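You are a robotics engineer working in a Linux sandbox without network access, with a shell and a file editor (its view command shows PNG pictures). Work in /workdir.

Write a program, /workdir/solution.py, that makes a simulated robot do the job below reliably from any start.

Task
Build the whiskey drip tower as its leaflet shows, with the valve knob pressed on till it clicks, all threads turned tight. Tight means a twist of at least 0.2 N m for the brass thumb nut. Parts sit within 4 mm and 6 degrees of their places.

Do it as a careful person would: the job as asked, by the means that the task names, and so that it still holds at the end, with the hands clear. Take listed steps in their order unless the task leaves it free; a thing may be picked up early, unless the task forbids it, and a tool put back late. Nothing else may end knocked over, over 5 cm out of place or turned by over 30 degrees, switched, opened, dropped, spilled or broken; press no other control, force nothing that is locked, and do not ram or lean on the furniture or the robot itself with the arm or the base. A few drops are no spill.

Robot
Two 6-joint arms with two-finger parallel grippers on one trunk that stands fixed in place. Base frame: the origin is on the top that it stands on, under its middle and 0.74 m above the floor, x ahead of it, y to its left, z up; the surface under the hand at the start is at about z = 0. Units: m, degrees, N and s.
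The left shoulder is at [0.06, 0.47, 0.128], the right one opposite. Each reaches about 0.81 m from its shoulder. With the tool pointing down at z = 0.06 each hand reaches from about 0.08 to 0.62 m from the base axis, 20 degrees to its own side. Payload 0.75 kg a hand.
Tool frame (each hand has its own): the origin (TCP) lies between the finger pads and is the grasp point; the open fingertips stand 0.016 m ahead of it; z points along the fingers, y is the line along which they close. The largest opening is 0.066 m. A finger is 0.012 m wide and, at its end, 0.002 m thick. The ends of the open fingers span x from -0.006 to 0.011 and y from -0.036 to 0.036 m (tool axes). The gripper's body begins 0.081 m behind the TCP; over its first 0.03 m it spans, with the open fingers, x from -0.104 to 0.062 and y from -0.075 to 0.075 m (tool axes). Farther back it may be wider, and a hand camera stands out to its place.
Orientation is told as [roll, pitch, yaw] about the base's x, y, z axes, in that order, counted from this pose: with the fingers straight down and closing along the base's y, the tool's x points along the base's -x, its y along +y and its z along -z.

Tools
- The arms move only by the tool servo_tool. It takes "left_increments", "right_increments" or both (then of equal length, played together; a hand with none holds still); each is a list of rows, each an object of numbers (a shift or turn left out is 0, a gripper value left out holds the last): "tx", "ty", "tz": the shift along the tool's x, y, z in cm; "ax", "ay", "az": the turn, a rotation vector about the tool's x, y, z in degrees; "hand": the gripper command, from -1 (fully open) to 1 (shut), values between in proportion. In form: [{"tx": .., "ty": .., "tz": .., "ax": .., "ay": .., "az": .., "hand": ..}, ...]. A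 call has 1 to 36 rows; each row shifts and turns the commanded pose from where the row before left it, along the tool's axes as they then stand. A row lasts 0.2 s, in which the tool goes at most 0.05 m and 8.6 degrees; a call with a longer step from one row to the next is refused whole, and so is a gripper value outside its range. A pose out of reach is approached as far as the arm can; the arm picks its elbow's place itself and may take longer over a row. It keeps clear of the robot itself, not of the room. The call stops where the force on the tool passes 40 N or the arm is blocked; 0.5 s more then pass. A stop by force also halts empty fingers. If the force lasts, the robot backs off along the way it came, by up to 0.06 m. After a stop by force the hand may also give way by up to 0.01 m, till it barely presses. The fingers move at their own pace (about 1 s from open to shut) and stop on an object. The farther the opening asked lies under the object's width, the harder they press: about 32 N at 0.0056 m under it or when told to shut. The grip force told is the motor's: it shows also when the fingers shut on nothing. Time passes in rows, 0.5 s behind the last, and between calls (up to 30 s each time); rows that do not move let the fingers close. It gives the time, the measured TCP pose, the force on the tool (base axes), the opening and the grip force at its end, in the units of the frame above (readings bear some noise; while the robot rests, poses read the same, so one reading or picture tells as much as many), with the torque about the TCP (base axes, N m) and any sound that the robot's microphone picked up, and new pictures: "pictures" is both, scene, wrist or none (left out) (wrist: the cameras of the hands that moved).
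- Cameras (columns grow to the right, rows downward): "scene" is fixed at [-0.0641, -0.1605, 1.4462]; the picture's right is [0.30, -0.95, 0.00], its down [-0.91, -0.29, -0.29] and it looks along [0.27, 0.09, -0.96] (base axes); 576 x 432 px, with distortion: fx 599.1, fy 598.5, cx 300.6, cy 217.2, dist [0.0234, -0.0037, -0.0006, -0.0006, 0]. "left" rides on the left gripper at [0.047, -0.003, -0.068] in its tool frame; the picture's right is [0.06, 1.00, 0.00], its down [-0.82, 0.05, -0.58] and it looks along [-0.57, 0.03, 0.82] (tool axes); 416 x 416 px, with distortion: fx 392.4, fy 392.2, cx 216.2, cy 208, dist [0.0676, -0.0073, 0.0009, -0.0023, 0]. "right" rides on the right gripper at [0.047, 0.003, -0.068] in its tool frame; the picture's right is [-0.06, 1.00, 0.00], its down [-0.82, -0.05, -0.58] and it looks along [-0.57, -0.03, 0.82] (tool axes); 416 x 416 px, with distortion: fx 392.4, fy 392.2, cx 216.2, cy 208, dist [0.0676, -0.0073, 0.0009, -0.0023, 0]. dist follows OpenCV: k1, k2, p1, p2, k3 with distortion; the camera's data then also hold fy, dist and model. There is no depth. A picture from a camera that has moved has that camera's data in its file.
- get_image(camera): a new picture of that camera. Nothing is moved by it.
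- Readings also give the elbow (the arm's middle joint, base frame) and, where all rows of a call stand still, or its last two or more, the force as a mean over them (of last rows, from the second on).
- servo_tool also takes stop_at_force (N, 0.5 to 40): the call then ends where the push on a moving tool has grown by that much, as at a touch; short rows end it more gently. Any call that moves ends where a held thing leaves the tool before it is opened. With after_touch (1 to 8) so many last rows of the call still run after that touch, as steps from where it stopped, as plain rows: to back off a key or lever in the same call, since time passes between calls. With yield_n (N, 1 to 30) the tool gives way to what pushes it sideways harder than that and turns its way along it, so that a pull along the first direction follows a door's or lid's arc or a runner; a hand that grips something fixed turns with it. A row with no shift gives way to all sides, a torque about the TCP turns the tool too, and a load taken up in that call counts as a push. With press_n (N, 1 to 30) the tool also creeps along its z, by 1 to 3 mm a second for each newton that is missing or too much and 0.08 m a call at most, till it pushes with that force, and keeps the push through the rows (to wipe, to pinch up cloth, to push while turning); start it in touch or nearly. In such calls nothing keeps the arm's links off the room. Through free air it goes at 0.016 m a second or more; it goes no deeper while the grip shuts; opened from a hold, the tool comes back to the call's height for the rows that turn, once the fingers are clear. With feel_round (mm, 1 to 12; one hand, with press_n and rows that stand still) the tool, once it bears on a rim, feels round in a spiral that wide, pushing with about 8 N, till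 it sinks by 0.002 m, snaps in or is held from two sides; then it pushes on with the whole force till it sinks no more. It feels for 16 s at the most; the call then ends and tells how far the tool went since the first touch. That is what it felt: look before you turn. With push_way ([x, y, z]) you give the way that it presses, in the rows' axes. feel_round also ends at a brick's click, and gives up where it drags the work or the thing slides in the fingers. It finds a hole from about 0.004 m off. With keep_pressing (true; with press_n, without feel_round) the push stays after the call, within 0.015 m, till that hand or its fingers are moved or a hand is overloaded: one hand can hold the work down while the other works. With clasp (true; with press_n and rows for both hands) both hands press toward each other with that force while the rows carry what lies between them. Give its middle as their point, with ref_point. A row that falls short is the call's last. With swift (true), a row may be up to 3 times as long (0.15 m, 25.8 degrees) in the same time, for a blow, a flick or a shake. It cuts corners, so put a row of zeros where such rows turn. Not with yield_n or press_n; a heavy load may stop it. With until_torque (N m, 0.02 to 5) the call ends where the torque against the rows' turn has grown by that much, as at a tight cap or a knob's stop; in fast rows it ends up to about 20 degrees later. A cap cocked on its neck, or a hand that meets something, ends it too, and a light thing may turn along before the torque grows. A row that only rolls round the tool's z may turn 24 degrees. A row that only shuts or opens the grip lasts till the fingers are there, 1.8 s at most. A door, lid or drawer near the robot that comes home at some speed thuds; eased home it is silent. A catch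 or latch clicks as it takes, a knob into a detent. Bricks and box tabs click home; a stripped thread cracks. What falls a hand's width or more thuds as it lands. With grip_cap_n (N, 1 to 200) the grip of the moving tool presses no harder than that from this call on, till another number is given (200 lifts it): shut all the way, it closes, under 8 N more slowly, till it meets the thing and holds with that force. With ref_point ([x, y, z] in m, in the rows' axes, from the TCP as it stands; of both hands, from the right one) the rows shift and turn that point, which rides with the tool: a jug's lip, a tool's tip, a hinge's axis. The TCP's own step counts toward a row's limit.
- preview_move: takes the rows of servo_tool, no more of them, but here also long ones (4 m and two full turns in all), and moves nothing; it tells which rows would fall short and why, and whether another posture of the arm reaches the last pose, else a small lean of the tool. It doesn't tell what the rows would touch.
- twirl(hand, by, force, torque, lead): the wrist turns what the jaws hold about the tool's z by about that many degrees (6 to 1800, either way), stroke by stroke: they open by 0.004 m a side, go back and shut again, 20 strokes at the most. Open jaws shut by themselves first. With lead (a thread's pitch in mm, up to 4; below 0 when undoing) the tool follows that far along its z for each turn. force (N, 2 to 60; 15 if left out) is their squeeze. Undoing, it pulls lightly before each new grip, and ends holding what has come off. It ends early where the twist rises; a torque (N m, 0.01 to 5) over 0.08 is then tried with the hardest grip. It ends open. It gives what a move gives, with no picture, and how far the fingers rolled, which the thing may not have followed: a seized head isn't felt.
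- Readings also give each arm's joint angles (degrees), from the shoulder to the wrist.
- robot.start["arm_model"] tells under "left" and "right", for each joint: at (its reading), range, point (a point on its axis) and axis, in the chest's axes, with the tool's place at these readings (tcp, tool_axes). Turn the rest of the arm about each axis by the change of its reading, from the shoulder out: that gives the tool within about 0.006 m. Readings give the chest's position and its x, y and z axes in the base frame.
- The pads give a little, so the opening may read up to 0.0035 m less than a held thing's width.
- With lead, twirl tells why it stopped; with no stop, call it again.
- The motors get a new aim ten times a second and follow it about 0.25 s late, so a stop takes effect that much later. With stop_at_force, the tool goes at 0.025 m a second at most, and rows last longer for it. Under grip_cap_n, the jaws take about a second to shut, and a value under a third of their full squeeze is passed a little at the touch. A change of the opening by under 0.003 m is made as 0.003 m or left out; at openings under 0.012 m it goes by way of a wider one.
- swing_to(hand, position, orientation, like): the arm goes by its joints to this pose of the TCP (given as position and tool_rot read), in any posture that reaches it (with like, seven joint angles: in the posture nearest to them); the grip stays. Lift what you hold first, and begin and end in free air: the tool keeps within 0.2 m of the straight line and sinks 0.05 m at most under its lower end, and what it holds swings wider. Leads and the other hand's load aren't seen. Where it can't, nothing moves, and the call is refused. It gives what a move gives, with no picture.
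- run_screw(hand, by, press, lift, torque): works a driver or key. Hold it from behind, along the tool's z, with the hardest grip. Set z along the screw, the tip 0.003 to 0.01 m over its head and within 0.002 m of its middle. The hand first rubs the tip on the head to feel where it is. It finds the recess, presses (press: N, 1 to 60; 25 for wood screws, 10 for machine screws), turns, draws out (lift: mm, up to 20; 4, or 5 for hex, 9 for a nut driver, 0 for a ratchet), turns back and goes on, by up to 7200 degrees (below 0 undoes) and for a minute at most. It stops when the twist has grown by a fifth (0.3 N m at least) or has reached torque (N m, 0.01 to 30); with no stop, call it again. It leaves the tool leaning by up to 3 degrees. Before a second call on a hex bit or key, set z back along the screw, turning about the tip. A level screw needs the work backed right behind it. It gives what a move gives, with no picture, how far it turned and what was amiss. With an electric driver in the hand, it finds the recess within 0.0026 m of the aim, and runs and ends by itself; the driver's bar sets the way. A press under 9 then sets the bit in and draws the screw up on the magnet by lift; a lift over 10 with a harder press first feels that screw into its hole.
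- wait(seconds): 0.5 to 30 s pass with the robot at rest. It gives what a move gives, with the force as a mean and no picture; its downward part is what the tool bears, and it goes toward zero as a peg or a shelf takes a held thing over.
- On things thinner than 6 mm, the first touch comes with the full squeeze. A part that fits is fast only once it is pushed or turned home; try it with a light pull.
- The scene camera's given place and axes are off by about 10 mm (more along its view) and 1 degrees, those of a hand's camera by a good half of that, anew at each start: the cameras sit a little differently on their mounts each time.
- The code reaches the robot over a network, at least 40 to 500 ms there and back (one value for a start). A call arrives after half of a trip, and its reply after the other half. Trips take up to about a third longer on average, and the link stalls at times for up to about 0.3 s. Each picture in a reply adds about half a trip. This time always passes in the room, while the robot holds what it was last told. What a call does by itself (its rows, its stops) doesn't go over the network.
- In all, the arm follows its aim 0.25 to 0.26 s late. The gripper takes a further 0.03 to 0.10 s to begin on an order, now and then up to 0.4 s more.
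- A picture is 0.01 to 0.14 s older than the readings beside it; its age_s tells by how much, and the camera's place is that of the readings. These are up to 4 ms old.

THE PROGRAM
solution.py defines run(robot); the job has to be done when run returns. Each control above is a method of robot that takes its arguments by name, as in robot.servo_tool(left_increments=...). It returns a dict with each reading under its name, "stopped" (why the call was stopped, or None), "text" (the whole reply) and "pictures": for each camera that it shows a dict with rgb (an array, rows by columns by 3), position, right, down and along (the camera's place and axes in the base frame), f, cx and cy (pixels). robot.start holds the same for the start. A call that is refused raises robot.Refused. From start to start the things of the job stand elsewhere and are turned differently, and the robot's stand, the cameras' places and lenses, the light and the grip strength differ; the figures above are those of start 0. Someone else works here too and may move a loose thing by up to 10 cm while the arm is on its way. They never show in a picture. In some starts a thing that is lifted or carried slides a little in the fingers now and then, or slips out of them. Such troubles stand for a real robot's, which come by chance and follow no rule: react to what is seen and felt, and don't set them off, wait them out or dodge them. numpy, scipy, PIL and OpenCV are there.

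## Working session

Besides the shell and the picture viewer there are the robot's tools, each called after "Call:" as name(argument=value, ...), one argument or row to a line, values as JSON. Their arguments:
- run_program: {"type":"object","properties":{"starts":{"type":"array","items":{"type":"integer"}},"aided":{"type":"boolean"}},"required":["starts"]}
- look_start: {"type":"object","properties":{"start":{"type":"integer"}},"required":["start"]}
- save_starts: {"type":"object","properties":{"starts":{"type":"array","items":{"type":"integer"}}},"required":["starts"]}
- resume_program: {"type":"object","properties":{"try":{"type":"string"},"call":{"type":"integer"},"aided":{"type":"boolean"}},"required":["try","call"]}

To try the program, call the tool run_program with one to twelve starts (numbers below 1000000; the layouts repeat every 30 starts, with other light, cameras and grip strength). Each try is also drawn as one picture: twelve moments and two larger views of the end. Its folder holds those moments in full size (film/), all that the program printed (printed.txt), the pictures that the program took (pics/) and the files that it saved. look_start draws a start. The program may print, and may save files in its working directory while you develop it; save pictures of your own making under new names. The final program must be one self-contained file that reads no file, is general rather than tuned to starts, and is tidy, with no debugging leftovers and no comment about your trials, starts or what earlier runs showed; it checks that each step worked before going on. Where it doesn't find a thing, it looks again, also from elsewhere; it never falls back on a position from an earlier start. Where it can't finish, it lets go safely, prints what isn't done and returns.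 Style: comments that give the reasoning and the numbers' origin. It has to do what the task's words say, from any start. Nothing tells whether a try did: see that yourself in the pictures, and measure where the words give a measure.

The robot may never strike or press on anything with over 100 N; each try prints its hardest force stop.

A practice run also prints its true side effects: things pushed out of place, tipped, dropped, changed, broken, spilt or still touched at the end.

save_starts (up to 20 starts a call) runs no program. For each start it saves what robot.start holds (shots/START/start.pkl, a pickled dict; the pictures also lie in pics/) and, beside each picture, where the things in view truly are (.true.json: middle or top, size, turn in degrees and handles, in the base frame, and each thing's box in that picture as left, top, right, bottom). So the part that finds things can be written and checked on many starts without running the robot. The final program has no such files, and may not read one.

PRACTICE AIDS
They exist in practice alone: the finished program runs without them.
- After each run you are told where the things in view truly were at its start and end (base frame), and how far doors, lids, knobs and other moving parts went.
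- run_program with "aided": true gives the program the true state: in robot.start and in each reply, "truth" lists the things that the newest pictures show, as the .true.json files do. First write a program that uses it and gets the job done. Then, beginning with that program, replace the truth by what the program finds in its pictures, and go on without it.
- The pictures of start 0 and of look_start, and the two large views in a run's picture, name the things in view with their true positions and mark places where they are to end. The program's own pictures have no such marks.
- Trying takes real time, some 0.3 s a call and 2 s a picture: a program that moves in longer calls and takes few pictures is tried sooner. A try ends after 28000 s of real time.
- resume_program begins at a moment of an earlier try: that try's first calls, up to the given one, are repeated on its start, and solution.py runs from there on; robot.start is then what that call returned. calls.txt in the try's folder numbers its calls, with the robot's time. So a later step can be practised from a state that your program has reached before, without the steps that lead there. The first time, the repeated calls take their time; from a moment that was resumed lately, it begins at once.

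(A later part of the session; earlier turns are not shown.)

```bash
cd /workdir && cat src/g_shape.py src/h_parts.py src/i_fit.py
```

```text
# ---------------------------------------------------------------- the shapes of the parts

class Shape:
    """A part's form in its own axes (origin in the middle of its underside), given in millimetres.

    `turned` lists (x, y, outline) of round pieces; an outline is a closed loop of (radius, height) that
    runs outward along the underside, up the outside and back. `plate` is (low corner, high corner) of a
    flat piece, and `bores` lists (x, y, radius) of the holes through it. `shade` gives the least and the
    greatest (brightness, redness) that it shows, in log colours counted from those of the table.
    """

    GRAIN = 0.25 * MM

    def __init__(self, name, shade, outline=None, turned=(), plate=None, bores=(), glassy=False):
        self.name, self.shade, self.glassy = name, np.array(shade), glassy
        self.turned = [(np.array([x, y, 0]) * MM, np.array(loop, float) * MM)
                       for x, y, loop in ([(0, 0, outline)] if outline else turned)]
        self.plate = None if plate is None else np.array(plate, float) * MM
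        self.bores = np.array(bores, float).reshape(-1, 3) * MM
        self.round = plate is None
        self.height = max([loop[:, 1].max() for _, loop in self.turned] + ([] if self.round else [self.plate[1, 2]]))
        self.radius = self.turned[0][1][:, 0].max() if self.round else length(self.plate[1, :2])
        self.middle = np.array([0, 0, self.height / 2])
        self.sections = []
        for _, loop in self.turned:
            section = np.zeros((loop.max(0) / self.GRAIN + 3).astype(int)[::-1], np.uint8)
            self.sections.append(cv2.fillPoly(section, [np.round(loop / self.GRAIN).astype(np.int32)], 1) > 0)
        self.creases = self.find_creases()

    def find_creases(self):
        """Points, directions and outward normals along all sharp edges."""
        found = []

        def circle(centre, radius, height, outward):
            angle = np.linspace(0, 2 * math.pi, int(np.clip(radius / (0.5 * MM), 14, 48)), endpoint=False)
            ray = np.c_[np.cos(angle), np.sin(angle), 0 * angle]
            found.append((centre + radius * ray + height * UP, np.cross(UP, ray), outward[0] * ray + outward[1] * UP))

        for centre, loop in self.turned:
            ways = unit(np.roll(loop, -1, 0) - loop)
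            for (radius, height), way in zip(loop, unit(ways + np.roll(ways, 1, 0))):
                if radius > 0:
                    circle(centre, radius, height, (way[1], -way[0]))
        if not self.round:
            for level, side in zip(self.plate[:, 2], (-0.7, 0.7)):
                for x, y, radius in self.bores:
                    circle(np.array([x, y, 0]), radius, level, (-0.7, side))
                corners = np.array([(self.plate[i, 0], self.plate[j, 1], level)
                                    for i, j in ((0, 0), (1, 0), (1, 1), (0, 1))])
                for start, end in zip(corners, np.roll(corners, -1, 0)):
                    way = np.tile(unit(end - start), (24, 1))
                    found.append((np.linspace(start, end, 26)[1:-1], way, 0.7 * np.cross(way, UP) + side * UP))
        return [np.vstack(column) for column in zip(*found)]

    def bands(self):
        """(centre, radius, bottom, top) of stacked cylinders that enclose the round pieces."""
        bands = []
        for centre, loop in self.turned:
            for start, end in zip(loop, np.roll(loop, -1, 0)):
                if end[1] > start[1]:
                    marks = np.linspace(start, end, 2 + int(abs(end[0] - start[0]) / (6 * MM)))
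                    bands += [(centre, max(a[0], b[0]), a[1], b[1]) for a, b in zip(marks, marks[1:])]
        return bands

    def solids(self, pose):
        return [drum(pose @ frame(centre), *size) for centre, *size in self.bands] + (
            [] if self.round else [block(pose, *self.plate)])

    def skin(self):
        """Points all over the outside, about a centimetre apart."""
        if not self.round:
            x, y = np.meshgrid(*(np.linspace(low, high, 12) for low, high in self.plate.T[:2]))
            return np.c_[x.ravel(), y.ravel(), np.full(x.size, self.plate[:, 2].mean())]
        return np.array([(radius * math.cos(angle), radius * math.sin(angle), height)
                         for _, radius, bottom, top in self.bands
                         for height in np.linspace(bottom, top, 2 + int((top - bottom) / 0.016))
                         for angle in np.linspace(0, 2 * math.pi, 4 + int(radius / 0.004), endpoint=False)])

    def balls(self, pose):
        return np.c_[carry(pose, self.skin), np.full(len(self.skin), 2 * MM)]

    def contains(self, points):
        inside = np.zeros(points.shape[:-1], bool)
        for (centre, _), section in zip(self.turned, self.sections):
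            radius = np.hypot(points[..., 0] - centre[0], points[..., 1] - centre[1])
            inside |= section[np.clip(np.round(points[..., 2] / self.GRAIN), -1, section.shape[0] - 1).astype(int),
                              np.minimum(np.round(radius / self.GRAIN), section.shape[1] - 1).astype(int)]
        if not self.round:
            solid = ((points > self.plate[0]) & (points < self.plate[1])).all(-1)
            for x, y, radius in self.bores:
                solid &= np.hypot(points[..., 0] - x, points[..., 1] - y) > radius
            inside |= solid
        return inside

    def edges(self, eye):
        """Points and directions of the creases and outlines seen from `eye`, and which are seen directly."""
        found = [self.creases]
        for centre, loop in self.turned:
            to_eye = eye - centre
            for start, end in zip(loop, np.roll(loop, -1, 0)):
                run = end - start
                if run[1] < 2.5 * MM:
                    continue
                # A wall's outline lies where its normal is square to the line of sight.
                cosine = (start[0] + run[0] / run[1] * (to_eye[2] - start[1])) / (length(to_eye[:2]) + 1e-9)
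                if abs(cosine) > 0.98:
                    continue
                count = int(np.clip(length(run) / (3.5 * MM), 2, 70))
                along = start + (np.arange(count)[:, None] + 0.5) / count * run
                for angle in math.atan2(to_eye[1], to_eye[0]) + np.array([-1, 1]) * math.acos(cosine):
                    ray = np.array([math.cos(angle), math.sin(angle), 0])
                    way = np.tile(unit(run[0] * ray + run[1] * UP), (count, 1))
                    found.append((centre + along[:, :1] * ray + along[:, 1:] * UP, way, np.tile(ray, (count, 1))))
        points, ways, outward = (np.vstack(column) for column in zip(*found))
        steps = np.arange(0.5, min(2 * self.radius + self.height, 0.09) / MM, 1.8)[:, None, None] * MM
        direct = ~self.contains(points + 0.6 * MM * outward + steps * unit(eye - points)).any(0)
        shown = direct | self.glassy
        return points[shown], ways[shown], direct[shown]


class Part:
    def __init__(self, shape, pose):
        self.shape, self.pose = shape, pose
        self.fitted = False     # whether it is in its place in the tower
        self.astray = False     # whether it has left the place where it was last known

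    @property
    def middle(self):
        return carry(self.pose, self.shape.middle)


def tube(bore, outer, height, bevel):
    return [(bore + bevel, 0), (outer, 0), (outer, height), (bore + bevel, height), (bore, height - bevel), (bore, bevel)]


# Forms and shades are as measured in close pictures of the parts.
PALE, RED, BLACK = ((-0.5, -2), (2, -0.08)), ((-1.2, 0.22), (0.1, 2)), ((-3, -1), (-0.3, 0.15))
WOODEN, WALNUT = ((-0.55, -0.2), (0.35, 0.25)), ((-0.8, -0.35), (-0.12, 0.08))
BRASS, STEEL = ((-0.8, -0.2), (1, 2)), ((-0.5, -0.6), (0.4, 0.05))
ROD_PLACES = [(0, 55), (-55, -40), (55, -40)]
FOOT = Shape("tower foot", PALE, plate=((-90, -75, 0), (90, 85, 18)),
             turned=[(0, 0, [(29.5, 18), (33, 18), (33, 24), (29.5, 24)])]
             + [(x, y, [(0, 18), (4, 18), (4, 247), (2.8, 250), (0, 250)]) for x, y in ROD_PLACES])
DECK = Shape("walnut tower deck", WALNUT, plate=((-68, -54, 0), (68, 69, 8)),
             bores=[(0, 0, 24.6)] + [(x, y, 5) for x, y in ROD_PLACES])
FLASK = Shape("catch flask", PALE, [(0, 0), (28, 0), (28, 34), (14.8, 54), (14.8, 68), (12.2, 68), (12.2, 53.5),
                                    (25.4, 33.5), (25.4, 3), (0, 3)], glassy=True)
JAR = Shape("clear spice jar", PALE, [(2, 0), (5, 0), (23.7, 13), (23.7, 22), (29, 22), (29, 70), (26, 70), (26, 26),
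                                      (2.8, 26)], glassy=True)
TANK = Shape("amber whiskey tank", RED, [(2, 0), (5, 0), (23.7, 13), (23.7, 22), (29, 22), (29, 82), (26.3, 82),
                                         (26, 26), (4, 26)], glassy=True)
FILTER = Shape("stem filter", PALE, [(0, 0), (24.7, 0), (24.7, 4), (6, 4), (6, 76.5), (4.6, 78), (0, 78)])
BASKET = Shape("spice basket", RED, [(7, 0), (24.7, 0), (24.7, 56), (21.4, 56), (21.4, 4), (7, 4)])
SPREADER = Shape("drip spreader", PALE, [(6.5, 0), (27, 0), (27, 4), (12, 4), (12, 16), (6.5, 16)])
VALVE = Shape("valve rod", STEEL, [(0, 0), (3, 0), (3, 9), (6, 9), (6, 80), (5, 81), (3.5, 81), (3.5, 90), (2.7, 91),
                                   (0, 91)])
LID = Shape("tank lid", WOODEN, [(6.6, 0), (25.3, 0), (25.3, 7), (29, 7), (29, 19), (6.6, 19)])
SHORT = Shape("short copper spacer", RED, tube(4.5, 8, 88, 0.8))
LONG = Shape("long black spacer", BLACK, tube(4.5, 8, 108, 0.8))
NUT = Shape("brass thumb nut", BRASS, [(4.6, 0), (7.5, 0), (7.5, 5.2), (12.8, 5.2), (12.8, 15), (4.6, 15)])
KNOB = Shape("black valve knob", BLACK, [(4, 0), (11, 0), (11, 14), (9, 17), (0, 17), (0, 10), (4, 10)])
STAND = Shape("ring stand", WOODEN, [(24.5, 0), (29.5, 0), (29.5, 23), (24.5, 23)])
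HELD_VALVE = Shape("valve rod in its holder", STEEL, [(0, 0), (9, 0), (9, 13), (6, 13), (6, 83), (5, 84), (3.5, 84),
                                                      (3.5, 93), (2.7, 94), (0, 94)])
HOLDER = Shape("valve rod's holder", WOODEN, [(3.5, 0), (9, 0), (9, 13), (3.5, 13)])
TRAY = Shape("tray", WOODEN, plate=((-150, -150, 0), (150, 150, 8)))
NESTING = [{STAND, JAR}, {STAND, TANK}, {HOLDER, VALVE}]
KIT = [DECK] * 2 + [SHORT, LONG, NUT] * 3 + [FLASK, JAR, FILTER, BASKET, SPREADER, TANK, HELD_VALVE, LID, KNOB]


# ---------------------------------------------------------------- fitting shapes to pictures

class Guess:
    """A shape about where it is thought to be, for `fit` to improve.

    It may be off by `shift` along `axes` and by `twist` about them (one number or three each). `hiding` are
    solids that may stand before it, and `focus` (a point and a radius) picks out the piece that matters.
    """

    def __init__(self, shape, pose, shift, twist, axes=np.eye(3), hiding=(), focus=None):
        self.shape, self.pose, self.hiding, self.focus = shape, pose, hiding, focus
        self.pivot = shape.middle if focus is None else carry(inverse(pose), focus[0])
        self.firmness = linalg.block_diag(*(axes / np.square(size) @ axes.T for size in (shift, twist)))
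        self.score = 0.0    # from 0 to 1, how much of its edges was found

    def profiles(self, view, reach):
        """For each edge point in a view: the contrast across it out to `reach` pixels, how it moves with the pose,
        and its weight."""
        points, ways, direct = self.shape.edges(carry(inverse(self.pose), view.eye))
        points, ways = carry(self.pose, points), ways @ self.pose[:3, :3].T
        pixels = view.project(points)
        keep = view.shows(points)
        if self.focus:
            keep &= length(points - self.focus[0]) < self.focus[1]
        if self.hiding and keep.any():
            sight = np.arange(2, 130, 4)[:, None, None] * MM * unit(view.eye - points[keep])
            keep[keep] = (distances(points[keep] + sight, self.hiding) > 0).all(0)
        points, ways, direct, pixels = points[keep], ways[keep], direct[keep], pixels[keep]
        if len(points) < 6:
            return None
        along = unit(view.project(points + MM * ways) - pixels)
        across = along[:, ::-1] * (1, -1)
        slope = ((view.project(points + 1e-4 * np.eye(3)[:, None]) - pixels) * across).sum(-1).T / 1e-4
        slope = np.c_[slope, np.cross(points - carry(self.pose, self.pivot), slope)]
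        grid = pixels[:, None] + across[:, None] * np.arange(-reach - 0.5, reach + 1, 0.5)[:, None]
        strip = sum(sample(view.soft, grid + step * along[:, None]) for step in (-1.5, 0, 1.5)) / 3
        return length(strip[:, 2:] - strip[:, :-2]), slope, np.where(direct, 1.0, 0.4)


def best_shifts(contrast, slope, weight, firmness, firsts):
    """Tries whole grids of shifts, three numbers at a time, so that a fit does not settle on the nearest wrong edge."""
    peaks = np.where(contrast >= ndimage.maximum_filter1d(contrast, 5, axis=1), contrast, 0) ** 2
    merit = np.log(0.08 + ndimage.gaussian_filter1d(peaks / (peaks + 4 * EDGE_FLOOR ** 2), 2.4, axis=1)).astype(np.float32)
    merit[:, [0, -1]] = merit.mean(1, keepdims=True)
    grid = np.array(list(itertools.product(np.linspace(-2.4, 2.4, 11), repeat=3)))
    grid = grid[length(grid) < 2.7]
    step = np.zeros(len(firmness))
    for first in firsts:
        own = slice(first, first + 3)
        tries = grid @ np.linalg.cholesky(np.linalg.inv(firmness[own, own])).T
        rows = np.flatnonzero(slope[:, own].any(1))
        step[own] = 0
        if len(rows) and abs(tries).max() > 0.5 * MM:
            columns = np.round(2 * (slope[rows] @ step + tries @ slope[rows, own].T)).astype(int) + merit.shape[1] // 2
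            gain = merit[rows, np.clip(columns, 0, merit.shape[1] - 1)] @ weight[rows]
            step[own] = tries[np.argmax(gain - length(grid) ** 2)]
    return step


def fit(guesses, views, blur=(0, 2.0, 1.2, 0.8), slack=None):
    """Moves shapes until their edges lie on those in the pictures.

    The edges are blurred by each of `blur` in turn (pixels; 0 stands for a search over the whole range).
    `slack` tells for each view how far its camera may be off; what all shapes in a view are off by is then
    put down to the camera, so that their places relative to each other come out right.
    """
    views = [copy.copy(view.prepared()) for view in views]
    slack = np.full(len(views), 1e-5) if slack is None else np.maximum(slack, 1e-5)
    firmness = linalg.block_diag(*(guess.firmness for guess in guesses), np.diag(np.repeat(slack, 3) ** -2.0))
    moved, first_view = np.zeros(len(firmness)), 6 * len(guesses)
    for width in blur:
        reach = int(2.5 * width + 2) if width else 24
        found = []
        for (i, guess), (j, view) in itertools.product(enumerate(guesses), enumerate(views)):
            profiles = guess.profiles(view, reach)
            if profiles:
                contrast, own, weight = profiles
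                slope = np.zeros((len(own), len(moved)))
                slope[:, 6 * i:6 * i + 6] = own
                slope[:, first_view + 3 * j:first_view + 3 * j + 3] = -own[:, :3]
                found.append((contrast, slope, weight, np.full(len(own), i)))
        if not found:
            return guesses
        contrast, slope, weight, owner = (np.concatenate(column) for column in zip(*found))
        offsets = np.arange(-reach, reach + 0.1, 0.5)
        # Each point shares one vote among the edges near it; a flat strip casts next to none.
        votes = contrast ** 2 / ((contrast ** 2).sum(1, keepdims=True) + 2 * EDGE_FLOOR ** 2 * reach ** 0.5)
        step = np.zeros(len(moved))
        if not width:
            step = best_shifts(contrast, slope, weight, firmness,
                               [*range(first_view, len(moved), 3), *range(0, first_view, 6)] * 2)
        for _ in range(6 if width else 0):
            miss = offsets - (slope @ step)[:, None]
            share = votes * np.exp(-0.5 * (miss / width) ** 2)
            trust = weight / (share.sum(1) + 0.1) / (4 * width ** 2)
            step += 1.5 * np.linalg.solve((slope.T * (trust * share.sum(1))) @ slope + firmness,
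                                          slope.T @ (trust * (share * miss).sum(1)) - firmness @ (moved + step))
        moved += step
        for guess, own in zip(guesses, step[:first_view].reshape(-1, 6)):
            pivot = carry(guess.pose, guess.pivot)
            guess.pose = frame(pivot) @ nudge(own) @ frame(-pivot) @ guess.pose
        for view, shift in zip(views, step[first_view:].reshape(-1, 3)):
            view.pose = frame(shift) @ view.pose
    on_edge = np.where(abs(offsets - (slope @ step)[:, None]) <= 1, contrast, 0).max(1)
    sharp = weight * np.clip(on_edge / EDGE_FLOOR - 0.5, 0, 1) * (on_edge / (contrast.max(1) + 1e-6)) ** 2
    for i, guess in enumerate(guesses):
        guess.score = float(sharp[owner == i].sum() / (weight[owner == i].sum() + 10))
    fit.views = views #D
    return guesses
```

```bash
cd /workdir && cat src/j_find.py
```

```text
# ---------------------------------------------------------------- finding parts

TILE = 0.03
TILE_SHIFTS = np.array([(x, y, 0) for x in range(-5, 5) for y in range(-5, 5)]) * TILE / 10
TRAY_TOP, DECK_REST = 0.008, 0.02
BENCH_LOW, BENCH_HIGH = np.array([-0.01, -0.56]), np.array([0.74, 0.59])


@functools.cache
def outlines(shape, count=72):
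    """A fixed number of edge points and directions, as seen from 0, 10, ... 180 degrees off the shape's axis."""
    found = []
    for angle in np.arange(19) * 10 * DEG * shape.round:
        points, ways, direct = shape.edges(shape.middle + 0.3 * turn(1, angle + 0.01)[:, 2])
        chosen = np.flatnonzero(direct)[np.linspace(0, direct.sum() - 1, count).astype(int)]
        found.append((points[chosen] - shape.middle, ways[chosen]))
    return np.array(found)


@functools.cache
def rests(shape, tilts):
    """Rotations in which a shape may lie, so close that its rim is within 4 mm of one; and its middle's height."""
    if not shape.round:
        rotations = np.tile(turn(2, np.arange(0, 360, 4) * DEG), (2, 1, 1))
        return rotations, np.repeat([DECK_REST - TRAY_TOP / 2, 0], 90) + shape.middle[2]
    arm = math.hypot(shape.radius / 2, shape.height / 2)
    rotations = np.concatenate([turn(2, np.linspace(0, 2 * math.pi, 1 + int(arm * math.sin(tilt * DEG) / 0.0013),
                                                    endpoint=False)) @ turn(1, tilt * DEG) for tilt in tilts])
    return rotations, -((shape.skin - shape.middle) @ rotations[:, 2].T).min(0)


def views_of(views, point, count):
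    """The views that show most of the room around a point, from ways as unlike as can be."""
    around = point + 0.025 * np.vstack([np.eye(3), -np.eye(3), np.zeros(3)])
    worth = np.array([view.clear_at(view.project(around)).mean() / length(view.eye - point) for view in views])
    ways = unit(np.array([view.eye for view in views]) - point)
    chosen, apart = [], np.full(len(views), 0.6)
    while len(chosen) < count and (worth * apart).max() > 0.1:
        chosen.append(np.argmax(worth * apart))
        apart = np.minimum(apart, length(ways - ways[chosen[-1]]))
    return [views[i] for i in chosen]


def tile_scores(shape, tilts, centre, views):
    """How well each way of lying, at each spot of a tile, matches the edges in the views."""
    rotations, heights = rests(shape, tilts)
    middles = centre + heights[:, None] * UP
    total, seen = 0, 60
    for view in views:
        sight = (unit(view.eye - middles)[:, None] @ rotations)[:, 0]
        facing = rotations @ turn(2, np.arctan2(sight[:, 1], sight[:, 0]) * shape.round)
        edges = outlines(shape)[np.round(np.arccos(np.clip(sight[:, 2], -1, 1)) / (10 * DEG)).astype(int)]
        points, ways = np.moveaxis(edges @ np.swapaxes(facing, 1, 2)[:, None], 1, 0)
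        pixels = view.project(points + middles[:, None])
        along = view.project(points + middles[:, None] + MM * ways) - pixels
        kind = np.round(np.arctan2(along[..., 1], along[..., 0]) * 8 / math.pi).astype(int) % 8
        maps, clear = view.edge_maps, view.clear_at(pixels)
        column, row = np.moveaxis(np.round(pixels / 2).astype(int) + MAP_RIM, -1, 0)
        spots = np.where(clear, (kind * maps.shape[1] + row) * maps.shape[2] + column, 0)
        shifts = np.round((view.project(middles[0] + TILE_SHIFTS) - view.project(middles[0])) / 2).astype(int)
        total = total + maps.take(spots[..., None] + shifts @ (1, maps.shape[2]), mode="clip").sum(1, np.int16)
        seen = seen + clear.sum(1)
    return total / (100.0 * seen[:, None])


def right_shade(shape, pose, views):
    """Whether what lies at a pose has the shape's brightness and redness."""
    inner = carry(pose, shape.middle + 0.7 * (shape.skin - shape.middle))
    colours = []
    for view in views:
        pixels = view.project(inner)
        pixels = pixels[view.clear_at(pixels)]
        if len(pixels):
            colours.append(sample(view.soft, pixels[None])[0] - view.wood)
    if not colours:
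        return False
    red, green, blue = np.vstack(colours).T
    shade = np.array([np.median(red + green + blue) / 3, np.median(red - blue)])
    return bool(((shade > shape.shade[0]) & (shade < shape.shade[1])).all())


def overlap(first, second):
    """Whether two things (with a shape and a pose) could not both be where they are said to be."""
    if {first.shape, second.shape} in NESTING and max(tilt_of(first.pose), tilt_of(second.pose)) < 20 * DEG:
        return False
    return any((distances(carry(a.pose, a.shape.middle + 0.7 * (a.shape.skin - a.shape.middle)),
                          b.shape.solids(b.pose)) < 0).mean() > 0.15 for a, b in ((first, second), (second, first)))


def sightings(shape, tilts, tiles, views, known, count):
    """Fitted guesses at the places that look most like a shape; `tiles` are (centre, views)."""
    rotations, heights = rests(shape, tilts)
    matches = []
    for centre, near in tiles:
        # A deck is slow to try in all its turns, so only where the dark wood is.
        if shape.round or right_shade(shape, frame(centre + 0.01 * UP), near):
            scores = tile_scores(shape, tilts, centre, near)
            rest, shift = np.unravel_index(scores.argmax(), scores.shape)
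            middle = centre + TILE_SHIFTS[shift] + heights[rest] * UP
            matches.append((scores.max(), frame(middle, rotations[rest]) @ frame(-shape.middle), near))
    guesses = []
    for score, pose, near in sorted(matches, key=lambda match: -match[0])[:60]:
        guess = Guess(shape, pose, 4 * MM, 8 * DEG if shape.round else (1 * DEG, 1 * DEG, 3 * DEG))
        middle = carry(pose, shape.middle)
        if len(guesses) == count or score < 0.2:
            break
        if (all(length(middle - carry(other.pose, shape.middle)) > 0.015 for other in guesses)
                and right_shade(shape, pose, near) and not any(overlap(guess, part) for part in known)):
            guesses += fit([guess], views_of(views, middle, 6), (3, 1.5, 0.8))
            guess.score = (guess.score + score) / 2
    return guesses


def ways_of_lying(shape, pose):
    """The poses that a stubby part could be taken for from afar: upright, overturned, and on its side."""
    if shape not in (NUT, KNOB, LID, SPREADER):
        return []
    rotations = [np.eye(3), turn(0, math.pi), *turn(2, np.arange(12) * 30 * DEG) @ turn(1, math.pi / 2)]
    return list(frame(carry(pose, shape.middle), rotations) @ frame(-shape.middle))


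def settled(shape, pose):
    """A part that is the same from both ends is taken as top up, and one that is all but upright as upright."""
    if shape in (SHORT, LONG) and pose[2, 2] < 0:
        pose = pose @ frame(2 * shape.middle, turn(0, math.pi))
    if tilt_of(pose) < 2.5 * DEG + 0.6 * MM / max(shape.radius, shape.height / 2):
        middle = carry(pose, shape.middle)
        pose = frame(middle, upright_to(pose[:3, 2]).T) @ frame(-middle) @ pose
    return pose


def resting_places(room, low=BENCH_LOW, high=BENCH_HIGH):
    """Tile centres over a piece of the table, and over the plates that lie or stand there."""
    centres = np.array([(x, y, TRAY_TOP / 2) for x in np.arange(low[0], high[0], TILE)
                        for y in np.arange(low[1], high[1], TILE)])
    levels = [centres[distances(centres + 0.01 * UP, room.fixed[1:]) > 0]]
    for part in room.known():
        if not part.shape.round:
            local = carry(inverse(part.pose), levels[0])[:, :2]
            over = ((local > part.shape.plate[0, :2] - 0.01) & (local < part.shape.plate[1, :2] + 0.01)).all(1)
            levels.append(levels[0][over] * (1, 1, 0) + (part.pose[2, 3] + part.shape.plate[1, 2]) * UP)
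    return np.vstack(levels)


def find_parts(shapes, views, centres, known):
    """Looks for the shapes on the tiles, clear of the known parts: upright first, then leaning, lying or overturned."""
    tiles = [(centre, views_of(views, centre + 0.025 * UP, 5)) for centre in centres]
    tiles = [tile for tile in tiles if len(tile[1]) > 1]
    missing, found, guesses = list(shapes), [], []
    # A fair match is taken only once no other way of lying has given a good one.
    for tilts, enough in (((0, 13), 0.5), ((26, 40, 55, 68, 90), 0.5), ((180,), 0.39)):
        guesses += [guess for shape in dict.fromkeys(missing) if shape not in (DECK, STAND) or not tilts[0]
                    for guess in sightings(shape, tilts, tiles, views, known + found, missing.count(shape) + 3)]
        for guess in sorted(guesses, key=lambda guess: -guess.score):
            if (guess.shape in missing and guess.score > enough
                    and not any(overlap(guess, part) for part in known + found)):
                missing.remove(guess.shape)
                found.append(Part(guess.shape, settled(guess.shape, guess.pose)))
                say('   found', guess.shape.name, guess.pose[:3, 3] / MM, 'tilt %.0f score %.2f' % (tilt_of(guess.pose) / DEG, guess.score)) #D
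    return found


def find_foot(views, slab):
    """The foot's pose, from the slab's outline; of its four turns only one has the rods in their places."""
    half, pitch = 0.2, 1.5 * MM
    hits, looks = np.sum([granite_in(view, slab, half, pitch) for view in views], 0)
    granite = cv2.morphologyEx((hits > 0.5 * looks).astype(np.uint8), cv2.MORPH_CLOSE, np.ones((7, 7)))
    granite = cv2.morphologyEx(granite, cv2.MORPH_OPEN, cv2.getStructuringElement(cv2.MORPH_ELLIPSE, (31, 31)))
    outlines_found = cv2.findContours(granite, cv2.RETR_EXTERNAL, cv2.CHAIN_APPROX_NONE)[0]
    if not outlines_found:
        raise Trouble("the foot's slab does not show")
    middle, _, angle = cv2.minAreaRect(max(outlines_found, key=cv2.contourArea))
    middle = np.r_[slab[:2] - half + pitch * np.array(middle), 0]
    turns = [fit([Guess(FOOT, frame(middle, turn(2, (angle + more) * DEG)) @ frame(-FOOT.plate.mean(0) * (1, 1, 0)),
                        (5 * MM, 5 * MM, 0.1 * MM), (0.05 * DEG, 0.05 * DEG, 3 * DEG))], views[::3], (5, 3, 1.5))[0]
             for more in (0, 90, 180, 270)]
    best = max(turns, key=lambda guess: guess.score)
    best = fit([Guess(FOOT, best.pose, (2 * MM, 2 * MM, 0.01 * MM), (0.01 * DEG, 0.01 * DEG, DEG))], views,
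               (3, 1.5, 0.8))[0]
    if best.score < 0.55:
        raise Trouble("the foot does not look as it should")
    return Part(FOOT, best.pose)


def find_leaflet(views):
    """Obstacles for the leaflet, a pale A3 sheet that leans back by 30 degrees, its stand and the wall behind."""
    centre, half, pitch = np.array([0.55, 0.0]), 0.45, 3 * MM
    hits = looks = 0
    for view in views:
        top, seen = view.from_above(centre, 0, half, pitch)
        top = np.log(top.astype(np.float32) + 20) - view.wood
        hits, looks = hits + (seen & (top[..., 0] - top[..., 2] < -0.2) & (top.mean(-1) > 0.05)), looks + seen
    pale = (hits / np.maximum(looks, 1)).astype(np.float32)
    # Its lower edge: pale for a strip behind it, not so before it and beside it.
    pattern = np.full((160, 16), -1.0, np.float32)
    pattern[10:150, 6:] = 1
    match = cv2.filter2D(pale, -1, pattern, anchor=(6, 80))[:, :int((0.66 - centre[0] + half) / pitch)]
    row, column = np.unravel_index(match.argmax(), match.shape)
    corner = frame((*(centre - half + pitch * np.array([column, row])), 0))
    return [block(corner @ frame(rotation=turn(1, 30 * DEG)), (-0.006, -0.218, -0.02), (0.06, 0.218, 0.305)),
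            block(corner, (0.05, -0.218, 0), (0.3, 0.218, 0.08)), block(corner, (0.195, -1, -1), (1, 1, 2))]


def find_trays(views, parts):
    """The two trays and the ring stands, which may be hidden by what stands in them.

    The decks lie side by side at the far end of one tray. On the other, the valve rod's holder is fixed 0.1 m behind
    the middle, one ring stand in the middle and one 0.1 m to the left of it.
    """
    def tray_near(pose):
        guess = Guess(TRAY, pose, (6 * MM, 6 * MM, 0.01 * MM), (0.01 * DEG, 0.01 * DEG, 2 * DEG))
        return Part(TRAY, fit([guess], views, (0, 3, 1.5))[0].pose)

    found = [tray_near(frame((part.pose[0, 3] - 0.1, part.pose[1, 3], 0))) for part in parts if part.shape is HOLDER]
    found += [Part(STAND, tray.pose @ frame((0, left, TRAY_TOP))) for tray in found for left in (0, 0.1)]
    decks = [part.pose for part in parts if part.shape is DECK]
    if len(decks) == 2:
        middle = (decks[0][:3, 3] + decks[1][:3, 3]) / 2 * (1, 1, 0)
        found.append(tray_near(frame(middle, decks[0][:3, :3]) @ frame((0, -0.057, 0))))
    return found
```

```bash
cd /workdir && cat src/k_survey.py
```

```text
# ---------------------------------------------------------------- getting to know the bench

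ROD_TIP = 0.25
TALLEST_LOOSE = 0.125       # a long spacer on its tray, and a little more


class Bench:
    """The arms, what they know of the bench, and how they look at it."""

    def __init__(self, robot):
        self.link = Link(robot)
        self.arms = [Arm(self.link, name) for name in ("left", "right")]
        self.room = Room(self.arms)
        self.foot = None
        self.shaken = False     # whether the tower may have been pushed since it was last found
        self.marks = []     # the slab's speckles in some views: places in the foot's axes, and descriptors

    def other(self, arm):
        return self.arms[arm is self.arms[0]]

    def nearer_arm(self, point):
        return self.arms[int(point[1] < 0)]

    def park(self, arm):
        """High over the arm's own end of the table, out of the other one's way."""
        home = arm.joints_for(frame((0.33, -0.41 * arm.side, 0.33), leaning(math.pi, -10 * DEG)))
        if abs(arm.joints - home).max() > 4 * DEG:
            self.room.travel(arm, home)

    def rise(self, arm):
        """The hands start lower than the rods' tips, so they go straight up, leaning as far as the reach asks."""
        start = arm.tool
        outward = unit((start[:3, 3] - arm.shoulder) * (1, 1, 0))
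        for lean in range(0, 60, 8):
            goal = frame((*start[:2, 3], 0.32), nudge(np.r_[0, 0, 0, np.cross(outward, UP) * lean * DEG])[:3, :3]
                         @ start[:3, :3])
            path = arm.straight(goal)
            if arm.in_range(path, 8 * DEG).all() and arm.in_range(path[-1]):
                arm.follow(arm.paced(path, 0.02))
                return
        raise Trouble("the %s hand cannot rise" % arm.name)

    def look_at(self, arm, target, ranges, elevations, prefer=None, **options):
        """A picture of `target` from the handiest free posture; `prefer` adds a cost to (postures, ways of looking)."""
        postures, sights = self.room.viewpoints(arm, np.asarray(target, float), ranges, elevations, **options)
        cost = 0.25 * abs(postures - arm.joints).max(1) + 0.1 * abs(postures[:, 3])
        if prefer:
            cost += prefer(postures, sights)
        for best in np.argsort(cost)[:4]:
            try:
                self.room.travel(arm, postures[best])
            except NoWay:
                continue
            return arm.look()
        return None

    def watch(self, arm, point, without, ranges=(0.16, 0.2, 0.25), elevations=(8, 20, 35, 50)):
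        """Two close pictures of a point, from ways as nearly level and as nearly square to each other as can be."""
        without = without + [part for part in self.room.parts if part.shape.glassy]
        if arm.opening < OPEN - 2 * MM:
            arm.grip(OPEN)
        postures, sights = self.room.viewpoints(arm, point, ranges, elevations, 0.026, without)
        eyes = (arm.tool_at(postures) @ arm.mount)[:, :3, 3]
        level = unit(sights * (1, 1, 0))
        cost = 1.5 * sights[:, 2] ** 2 + 5 * length(eyes - point) + 0.1 * abs(postures[:, 3])
        alike = 3 * (level @ level.T) ** 2 + 0.15 * abs(postures[:, None] - postures).max(-1, initial=0)
        ahead = (cost + alike).min(1, initial=np.inf)
        views = []
        for _ in range(min(6, len(postures))):
            best = np.argmin(cost + ahead + 0.15 * abs(postures - arm.joints).max(1))
            cost[best] = np.inf
            try:
                self.room.travel(arm, postures[best], (0.022,))
            except NoWay:
                continue
            views.append(arm.look())
            ahead = alike[best]
            if len(views) == 2:
                break
        return views

    def overview(self, arm, spots):
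        """Pictures from about 0.38 m up, as nearly straight down on each spot as the arm can get."""
        views = [self.look_at(arm, (x, y, 0.1), (0.28, 0.33), (85, 72, 60, 48), without=self.room.parts,
                              prefer=lambda _, sights: 1.5 * sights[:, 2]) for x, y in spots]
        return [view for view in views if view]

    def find_slab(self):
        """The slab's middle, to a few centimetres, since the cameras are not calibrated yet."""
        centre, half, pitch = np.array([0.38, 0.0]), 0.45, 1.5 * MM
        hits = looks = 0
        for y in (0.04, 0.26):
            for arm in self.arms:
                for view in self.overview(arm, [(x, -y * arm.side) for x in (0.44, 0.26)]):
                    granite, seen = granite_in(view, centre, half, pitch)
                    hits, looks = hits + granite.astype(np.float32), looks + seen.astype(np.float32)
                self.park(arm)
            share = cv2.blur(hits / np.maximum(looks, 1), (100, 100))
            if share.max() > 0.5:
                rows, columns = np.nonzero(share > 0.9 * share.max())
                return np.r_[centre - half + pitch * np.array([columns.mean(), rows.mean()]), SLAB_TOP]
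        raise Trouble("the foot is nowhere to be seen")

    def slab_views(self, arm, slab, count=7):
        """Views with the joints as unlike as can be, and the slab off the middle, which tells range from scale."""
        postures = np.vstack([self.room.viewpoints(arm, slab + 0.06 * turn(2, angle)[:, 0], (0.32, 0.42), (50, 68))[0]
                              for angle in np.arange(4) * math.pi / 2])
        chosen = [postures[np.argmin(length(postures - arm.joints))]]
        while len(chosen) < count:
            apart = length((postures[:, None] - np.array(chosen)) * (2, 2, 2, 1, 1, 0.7)).min(1)
            chosen.append(postures[np.argmax(apart)])
        views = []
        for joints in sorted(chosen, key=lambda joints: joints[5]):
            try:
                self.room.travel(arm, joints)
            except NoWay:
                continue
            views.append(arm.look())
        return views

    def sweep(self, arm, shift=0.0):
        """Pictures of the arm's whole half of the table."""
        return self.overview(arm, [(x + shift, (shift - y) * arm.side) for row, y in enumerate((0.46, 0.33, 0.2, 0.06))
                                   for x in (0.14, 0.3, 0.45, 0.59)[::1 if row % 2 else -1]])

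    def survey(self):
        """Calibrates both arms and finds the foot, the furniture and the parts."""
        here, room = np.eye(4), self.room
        for arm in self.arms:
            self.rise(arm)
        room.unseen = [block(here, (0.1, -0.3, 0), (0.8, 0.3, ROD_TIP + 0.01))]
        for arm in self.arms:
            self.park(arm)
        slab = self.find_slab()
        room.unseen = [block(here, (0.0, -0.38, 0), (0.8, 0.38, TALLEST_LOOSE)),
                       block(here, (0.15, -0.6, 0), (0.8, 0.6, TALLEST_LOOSE)),
                       block(here, (0.55, -0.32, 0), (0.8, 0.28, ROD_TIP + 0.02)), drum(frame(slab), 0.12, 0, ROD_TIP)]
        views = []
        for arm in self.arms:
            views += self.sweep(arm) + self.slab_views(arm, slab)
            self.park(arm)
        for more in (10, 13, 0):
            near = [view for view in views if view.clear_at(view.project(slab))]
            used, left_over = calibrate(near, slab)
            say('calibrate', len(near), len(used), left_over / MM) #D
            if left_over < 0.25 * MM and all(sum(view.arm is arm for view in used) >= 5 for arm in self.arms):
                break
            if not more:
                raise Trouble("the cameras could not be calibrated")
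            for arm in self.arms:
                views += self.slab_views(arm, slab, more)
                self.park(arm)
        for view in views:
            if view not in used:
                view.place()
        for view in views: vdump(view) #D
        self.foot = find_foot(near, slab)
        self.foot.fitted = True
        room.parts.append(self.foot)
        self.learn_slab(near)
        leaflet = find_leaflet(views)
        room.fixed[1:2] = leaflet[::-1]
        # The stands are looked for only so that they are not taken for something else.
        found = find_parts(KIT + [STAND] * 2, views, resting_places(room), room.known())
        self.take_in([part for part in found if part.shape is not STAND])
        # A part that was overlooked could be run into long before its turn comes.
        for shape in (collections.Counter(KIT) - collections.Counter(part.shape for part in found)).elements():
            with contextlib.suppress(Trouble):
                self.take_in(self.search(shape))
        room.parts += find_trays(views, room.parts)
        room.unseen = []
        say('foot', self.foot.pose[:3, 3] / MM, yaw_of(self.foot.pose) / DEG, 'trays', [(p.pose[:2, 3] / MM, round(yaw_of(p.pose) / DEG)) for p in room.parts if p.shape is TRAY], 'parts', len(room.parts)) #D

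    def learn_slab(self, views):
        middle = carry(self.foot.pose, (0, 0, SLAB_TOP))
        for view in views_of(views, middle, 4):
            bearings, descriptors = speckles(view, middle)
            self.marks.append((on_slab(inverse(self.foot.pose) @ view.pose, bearings), descriptors))

    def find_tower(self, arm):
        """Finds the foot again by its speckles, with all that stands on it, in case it has been pushed."""
        middle, pairs = carry(self.foot.pose, (0, 0, SLAB_TOP)), [np.zeros((0, 4))]
        for ranges in ((0.28, 0.34), (0.42,)):
            for view in self.watch(arm, middle + 0.02 * UP, self.room.parts, ranges, (35, 50)):
                bearings, descriptors = speckles(view, middle, 0.22)
                for places, known in self.marks:
                    found = pair_up(known, descriptors)
                    pairs.append(np.c_[places[found[:, 0]], on_slab(view.pose, bearings[found[:, 1]])])
            before, now = np.hsplit(np.vstack(pairs), 2)
            matrix, agree = cv2.estimateAffinePartial2D(before / MM, now / MM) if len(now) > 60 else (None, None)
            if matrix is not None and agree.sum() > 60:
                rotation, agree = turn(2, yaw_of(matrix)), agree.ravel() > 0
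                foot = frame((*(now - before @ rotation[:2, :2].T)[agree].mean(0), self.foot.pose[2, 3]), rotation)
                moved = foot @ inverse(self.foot.pose)
                say('   tower', (foot[:3, 3] - self.foot.pose[:3, 3]) / MM, 'yaw %.2f' % (yaw_of(moved) / DEG), agree.sum()) #D
                for part in self.room.parts:
                    if part.fitted:
                        part.pose = moved @ part.pose
                self.shaken = False
                return
        raise Trouble("the foot does not show")

    def take_in(self, parts):
        for part in parts:
            if part.shape is HELD_VALVE:
                self.room.parts += [Part(HOLDER, part.pose), Part(VALVE, part.pose @ frame((0, 0, 3 * MM)))]
            else:
                self.room.parts.append(part)

    def search(self, shape, around=None, keep_out=()):
        """Looks for a part that was moved, dropped or overlooked: first around a point, then all over the table."""
        room, shapes, views = self.room, [shape], []
        if shape is VALVE and all(part.shape is not HOLDER for part in room.parts):
            shapes = [HELD_VALVE]
        free = [arm for arm in self.arms if not arm.load]
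        try:
            if around is not None:
                room.unseen = [*keep_out, drum(frame(around * (1, 1, 0)), 0.14, 0, shape.height + DECK_REST)]
                for arm in sorted(free, key=lambda arm: length(arm.shoulder - around)):
                    views += self.overview(arm, [around[:2] + 0.07 * turn(2, angle)[:2, 0]
                                                 for angle in np.arange(5) * 72 * DEG])
                    self.park(arm)
                    places = resting_places(room, around[:2] - 0.15, around[:2] + 0.16)
                    if found := find_parts(shapes, views, places, room.known()):
                        return found
            room.unseen = [*keep_out, block(np.eye(4), (0.15, -0.6, 0), (0.8, 0.6, TALLEST_LOOSE))]
            for shift in (-0.03, 0.035):
                for arm in free:
                    views += self.sweep(arm, shift)
                    self.park(arm)
                if found := find_parts(shapes, views, resting_places(room), room.known()):
                    return found
        finally:
            room.unseen = []
            for view in views: vdump(view, 'search %s %.0f' % (shape.name, self.link.reading['t'])) #D
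        raise Trouble("the %s is nowhere to be seen" % shape.name)
```

```bash
cd /workdir && cat src/m_plan.py
```

```text
# ---------------------------------------------------------------- choosing a grasp

class Grasp:
    """A way to hold a part: the pads close on `width` at `point` (part's axes, mm), `ahead` of the TCP."""

    def __init__(self, point, heading, lean, width, ahead, cost, play):
        self.tool = frame(np.array(point) * MM, leaning(heading * DEG, lean * DEG)) @ frame((0, 0, -ahead * MM))
        self.width, self.lean, self.cost = width * MM, lean, cost
        self.opening = min(OPEN, self.width + play * MM)


def grasps(*grips, steepest=80, plays=(15,)):
    """Grasps at all leans for grips given as (point, heading, width, ahead, cost); the fingers open `plays` wider."""
    leans = [side * lean for lean in (8, 16, 24, 31, 38, 44, 50, 57, 64, 72, 80) for side in (1, -1) if lean <= steepest]
    return [Grasp(point, heading, lean, width, ahead, cost + ((abs(lean) - 45) / 35) ** 2 + (15 - play) / 6, play)
            for point, heading, width, ahead, cost in grips for lean in leans for play in plays]


def across(width, height, ahead, cost=0.0):
    return (0, 0, height), 0, width, ahead, cost


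# Squat parts go between the very fingertips, whose lowest corner is then about 8 mm under the given height.
# A deck is taken by the web between its big hole and an edge.
GRASPS = {
    FLASK: grasps(across(29.6, 63, 10), across(56, 24, 9, 1)),
    SHORT: grasps(across(16, 76, 6), across(16, 62, 6, 0.2), across(16, 46, 6, 0.6), across(16, 62, 12.5, 2)),
    LONG: grasps(across(16, 96, 6), across(16, 80, 6), across(16, 62, 6, 0.2), across(16, 46, 6, 0.6),
                 across(16, 72, 12.5, 2)),
    DECK: grasps(*[(point, heading + back, width, 13, 0) for back in (0, 180) for point, heading, width in (
        ((0, -39.3, 7), 0, 29.4), ((0, 46.8, 7), 0, 44.4), ((46.3, 0, 7), 90, 43.4), ((-46.3, 0, 7), 90, 43.4))],
        steepest=50),
    JAR: grasps(across(58, 61, 9), across(58, 48, 8, 0.2)),
    FILTER: grasps(across(12, 69, 9), across(12, 58, 8, 0.3), across(12, 58, 12, 1.5), across(12, 42, 11, 2)),
    BASKET: grasps(across(49.4, 49.5, 11)),
    SPREADER: grasps(across(24, 13.5, 12), plays=(15, 8)),
    NUT: grasps(across(25.6, 10.5, 11), across(25.6, 15, 12, 1.5), plays=(15, 8)),
    TANK: grasps(across(58, 72, 9), across(58, 58, 8, 0.2)),
    VALVE: grasps(across(12, 77, 10), across(12, 79, 13, 2)),
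    LID: grasps(across(58, 16.5, 12)),
    KNOB: grasps(across(22, 10.5, 11), across(22, 15, 12, 1.5), plays=(15, 8)),
}
SPINS = turn_pose(np.arange(0, 360, 7.5) * DEG)


def overturned(part):
    return part.shape.round and tilt_of(part.pose) > 125 * DEG


def grasps_for(part):
    """A part that has landed upside down is taken by its widest piece, only to be laid on its side."""
    if not overturned(part):
        return GRASPS[part.shape]
    _, radius, bottom, top = max(part.shape.bands, key=lambda band: (band[1], band[3] - band[2]))
    choices = grasps(across(2 * radius / MM, max((part.shape.height - (bottom + top) / 2) / MM, 10.5), 10.5))
    for grasp in choices:
        grasp.tool = frame(2 * part.shape.middle, turn(0, math.pi)) @ grasp.tool
    return choices


def tools_at(pose, shape, choices):
    """Tool poses (grasps x turns) for a part at a pose; a round part may be taken from any side."""
    if shape.round and tilt_of(pose) > 5 * DEG:
        # The turns count from the one that has the fingers closing level.
        pose = pose @ turn_pose(math.atan2(pose[2, 1], pose[2, 0]))
    return pose @ (SPINS if shape.round else SPINS[:1]) @ np.array([grasp.tool for grasp in choices])[:, None]


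def course_cost(room, arm, courses, openings, without, cost=None):
    """The worst crowding over several stacks of tool poses (grasps x turns), skipping what is ruled out already."""
    joints = [arm.joints_for(tools) for tools in courses]
    cost = np.zeros(joints[0].shape[:-1]) if cost is None else cost.copy()
    for before, after in zip(joints[:1] + joints, joints):
        cost[~arm.in_range(after) | (abs(after - before).max(-1) > 70 * DEG)] = np.inf
    for postures in joints:
        for opening in np.unique(openings):
            left = np.isfinite(cost) & (openings == opening)[:, None]
            if left.any():
                cost[left] = np.maximum(cost[left], room.crowding(arm, postures[left], opening, without))
    return cost


class Place:
    """Where a load is put: its pose, how far over that it comes near something, and how far it is left to fall."""

    def __init__(self, pose, entry=0.0, fall=0.0, final=False):
        self.pose, self.entry, self.fall, self.final = pose, entry, fall, final


class Plan:
    def __init__(self, cost=np.inf, part=None, arm=None, grasp=None, place=None):
        self.cost, self.part, self.arm, self.grasp, self.place = cost, part, arm, grasp, place


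def cheapest(plans):
    return min(plans, key=lambda plan: plan.cost, default=Plan())


LIFT = 0.04         # takes a part out of a stand or holder, and over the small parts around it
RUN_IN = 0.045      # the straight last piece of the way to a grasp


class Planner(Bench):
    def __init__(self, robot):
        super().__init__(robot)
        self.failed = []    # the plans that went wrong at the present step

    def lift_for(self, part, pose):
        """How far a part is taken straight up; one that is caught on the tower goes up until it is off it."""
        stem = [each.pose[2, 3] + each.shape.height for each in self.room.known()
                if each.fitted and distances(carry(pose, [(0, 0, 0), *part.shape.bores * (1, 1, 0)]), each.shape.solids(
                    each.pose)).min() < 0]
        return max([LIFT] + [top + 0.015 - pose[2, 3] for top in stem])

    def pick_costs(self, arm, part, pose, choices):
        tools = tools_at(pose, part.shape, choices)
        courses = [tools, tools @ frame((0, 0, -0.02)), tools @ frame((0, 0, -RUN_IN))]
        openings = np.array([grasp.opening for grasp in choices])
        cost = course_cost(self.room, arm, courses, openings, [part])
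        courses = [raised(tools, share * self.lift_for(part, pose)) for share in (0, 0.5, 1)]
        return tools, course_cost(self.room, arm, courses, openings, [part], cost)

    def place_costs(self, arm, part, place, choices):
        tools = tools_at(place.pose, part.shape, choices)
        widths = np.array([grasp.width for grasp in choices])
        cost = course_cost(self.room, arm, [raised(tools, place.fall)], np.minimum(widths + 8 * MM, OPEN), [part])
        top = place.entry + 0.026
        heights = np.linspace(place.fall, top, 2 + int((top - place.fall) / 0.015))
        return tools, course_cost(self.room, arm, [raised(tools, height) for height in heights], widths, [part], cost)

    def lays(self, part):
        """The poses, over a spot, in which a part may be put down for a while."""
        shape = part.shape
        if not shape.round:
            return turn_pose(yaw_of(self.foot.pose) + np.arange(4) * math.pi / 2)
        if shape is not VALVE and not overturned(part):
            return np.eye(4)[None]
        # A flat part cannot lie on its side, so it is let go leaning to the way that it is to fall.
        tipped = frame(rotation=turn(1, (72 if shape.radius > 1.4 * shape.height else 90) * DEG)) @ frame(-shape.middle)
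        return turn_pose(np.arange(6) * 60 * DEG) @ raised(tipped, -carry(tipped, shape.skin)[:, 2].min())

    def free_places(self, part, count=7):
        """Roomy spots, well apart, where a part can be put down for a while; a pointed one may go into a ring stand."""
        others = [each for each in self.room.parts if not each.astray and all(each is not arm.load for arm in self.arms)]
        places, lays = [], self.lays(part)
        if part.shape in (JAR, TANK) and not overturned(part):
            places = [Place(raised(stand.pose, 1.4 * MM), 0.022) for stand in others if stand.shape is STAND and all(
                length((each.middle - stand.middle)[:2]) > 0.057 for each in others if each.shape.round and each is not stand)]
        spots = np.array([(x, y, 0) for x in np.arange(0.1, 0.6, 0.02) for y in np.arange(-0.45, 0.46, 0.02)])
        trays = [block(tray.pose, (-0.15, -0.15, -1), (0.15, 0.15, 1)) for tray in others if tray.shape is TRAY]
        off_trays = distances(spots, trays)
        spots[off_trays < 0, 2] = TRAY_TOP
        solids = self.room.fixed[1:] + self.room.pegs + [solid for each in others if each.shape is not TRAY
                                                         for solid in each.shape.solids(each.pose)]
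        radius = max(part.shape.radius, length(carry(lays[0], part.shape.skin)[:, :2]).max())
        room = distances(spots + np.array([0.012, 0.06])[:, None, None] * UP, solids).min(0) - radius
        worth = np.minimum(room, 0.07) - 0.05 * length(spots - (0.28, 0, 0))
        worth[(room < 0.015) | ((off_trays > -0.6 * radius) & (off_trays < radius + 0.012))] = -1
        for _ in range(count if len(lays) == 1 else 4):
            spot = spots[worth.argmax()]
            places += [Place(frame(spot) @ lay) for lay in lays if worth.max() > -1]
            worth[length(spots - spot) < 0.1] = -1
        return places

    def picks(self, part, pose, choices):
        """For each arm, the cost of each grasp on a part at a pose."""
        return {arm: self.pick_costs(arm, part, pose, choices)[1].min(1) for arm in self.arms}

    def endings(self, part, place, choices):
        return {arm: self.place_costs(arm, part, place, choices)[1].min(1) for arm in self.arms}

    def plan_with(self, part, place, choices, picks, endings, extra=0.0):
        """The best arm and grasp; those like the ones that have failed at this step are shunned."""
        costs = {arm: picks[arm] + endings[arm] + extra + [grasp.cost + sum(
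            4 * math.exp(-((plan.grasp.lean - grasp.lean) / 15) ** 2) for plan in self.failed if plan.arm is arm)
            for grasp in choices] for arm in self.arms}
        return cheapest(Plan(cost.min(), part, arm, choices[cost.argmin()], place) for arm, cost in costs.items())

    def plan_aside(self, part):
        """The best way to move a part to a free spot."""
        choices = grasps_for(part)
        picks = self.picks(part, part.pose, choices)
        return cheapest(self.plan_with(part, spot, choices, picks, self.endings(part, spot, choices))
                        for spot in self.free_places(part))

    def choose(self, step):
        """The best first move toward a step: to the seat, or to a spot from which the part can be taken better."""
        loose = [part for part in self.room.parts if part.shape is step.shape and not part.fitted]
        choices, spots, best = GRASPS[step.shape], None, Plan()
        starts = {part: self.picks(part, part.pose, choices) for part in loose if not overturned(part)}
        # Letting a part slide down the last piece counts against a plan, as does putting it down in between.
        for fall, penalty in ((step.fall, 0), (0.012, 2), (0.03, 6), (0.06, 14)):
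            if not starts or best.cost < penalty + 2 or penalty and not step.fall < fall < min(step.gates) - 0.008:
                continue
            seat, first = Place(self.seat_of(step), step.clear, fall, final=True), next(iter(starts))
            ending = self.endings(first, seat, choices)
            best = cheapest([best] + [self.plan_with(part, seat, choices, picks, ending, penalty)
                                      for part, picks in starts.items()])
            if best.cost > min(cost.min() for cost in ending.values()) + penalty + 4:
                spots = spots or [(spot, self.picks(first, spot.pose, choices), self.endings(first, spot, choices))
                                  for spot in self.free_places(first)]
                for spot, again, setting in spots:
                    onward = self.plan_with(first, seat, choices, again, ending, penalty + 1).cost
                    best = cheapest([best] + [self.plan_with(part, spot, choices, picks, setting, onward)
                                              for part, picks in starts.items()])
        if not np.isfinite(best.cost):
            best = cheapest(self.plan_aside(part) for part in loose if overturned(part))
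        if not np.isfinite(best.cost):
            raise NoWay("no grasp suits the %s" % step.shape.name)
        return best

    def hemmed_in(self, part, steps):
        """A plan to move a part away, if it would be hard to take once the given steps are done."""
        choices = grasps_for(part)
        self.room.unseen = [solid for step in steps for solid in step.shape.solids(self.seat_of(step))]
        later = min((cost + [grasp.cost for grasp in choices]).min() for cost in self.picks(part, part.pose, choices).values())
        self.room.unseen = []
        plan = self.plan_aside(part) if later > 7 else Plan()
        return plan if plan.cost < later - 2 else None

    def seat_of(self, step):
        return self.foot.pose @ frame(step.spot)

    def best_tool(self, arm, place):
        """The tool's pose and its cost with the load, as it is held, at a place."""
        held = copy.copy(arm.grasp)
        held.tool = inverse(arm.hold)
        tools, cost = self.place_costs(arm, arm.load, place, [held])
        # Of the turns that a round load allows, one near the present posture is preferred.
        best = np.argmin(cost + 0.3 * np.nan_to_num(abs(arm.joints_for(tools) - arm.joints).max(-1)))
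        return tools[0, best], cost[0, best]
```

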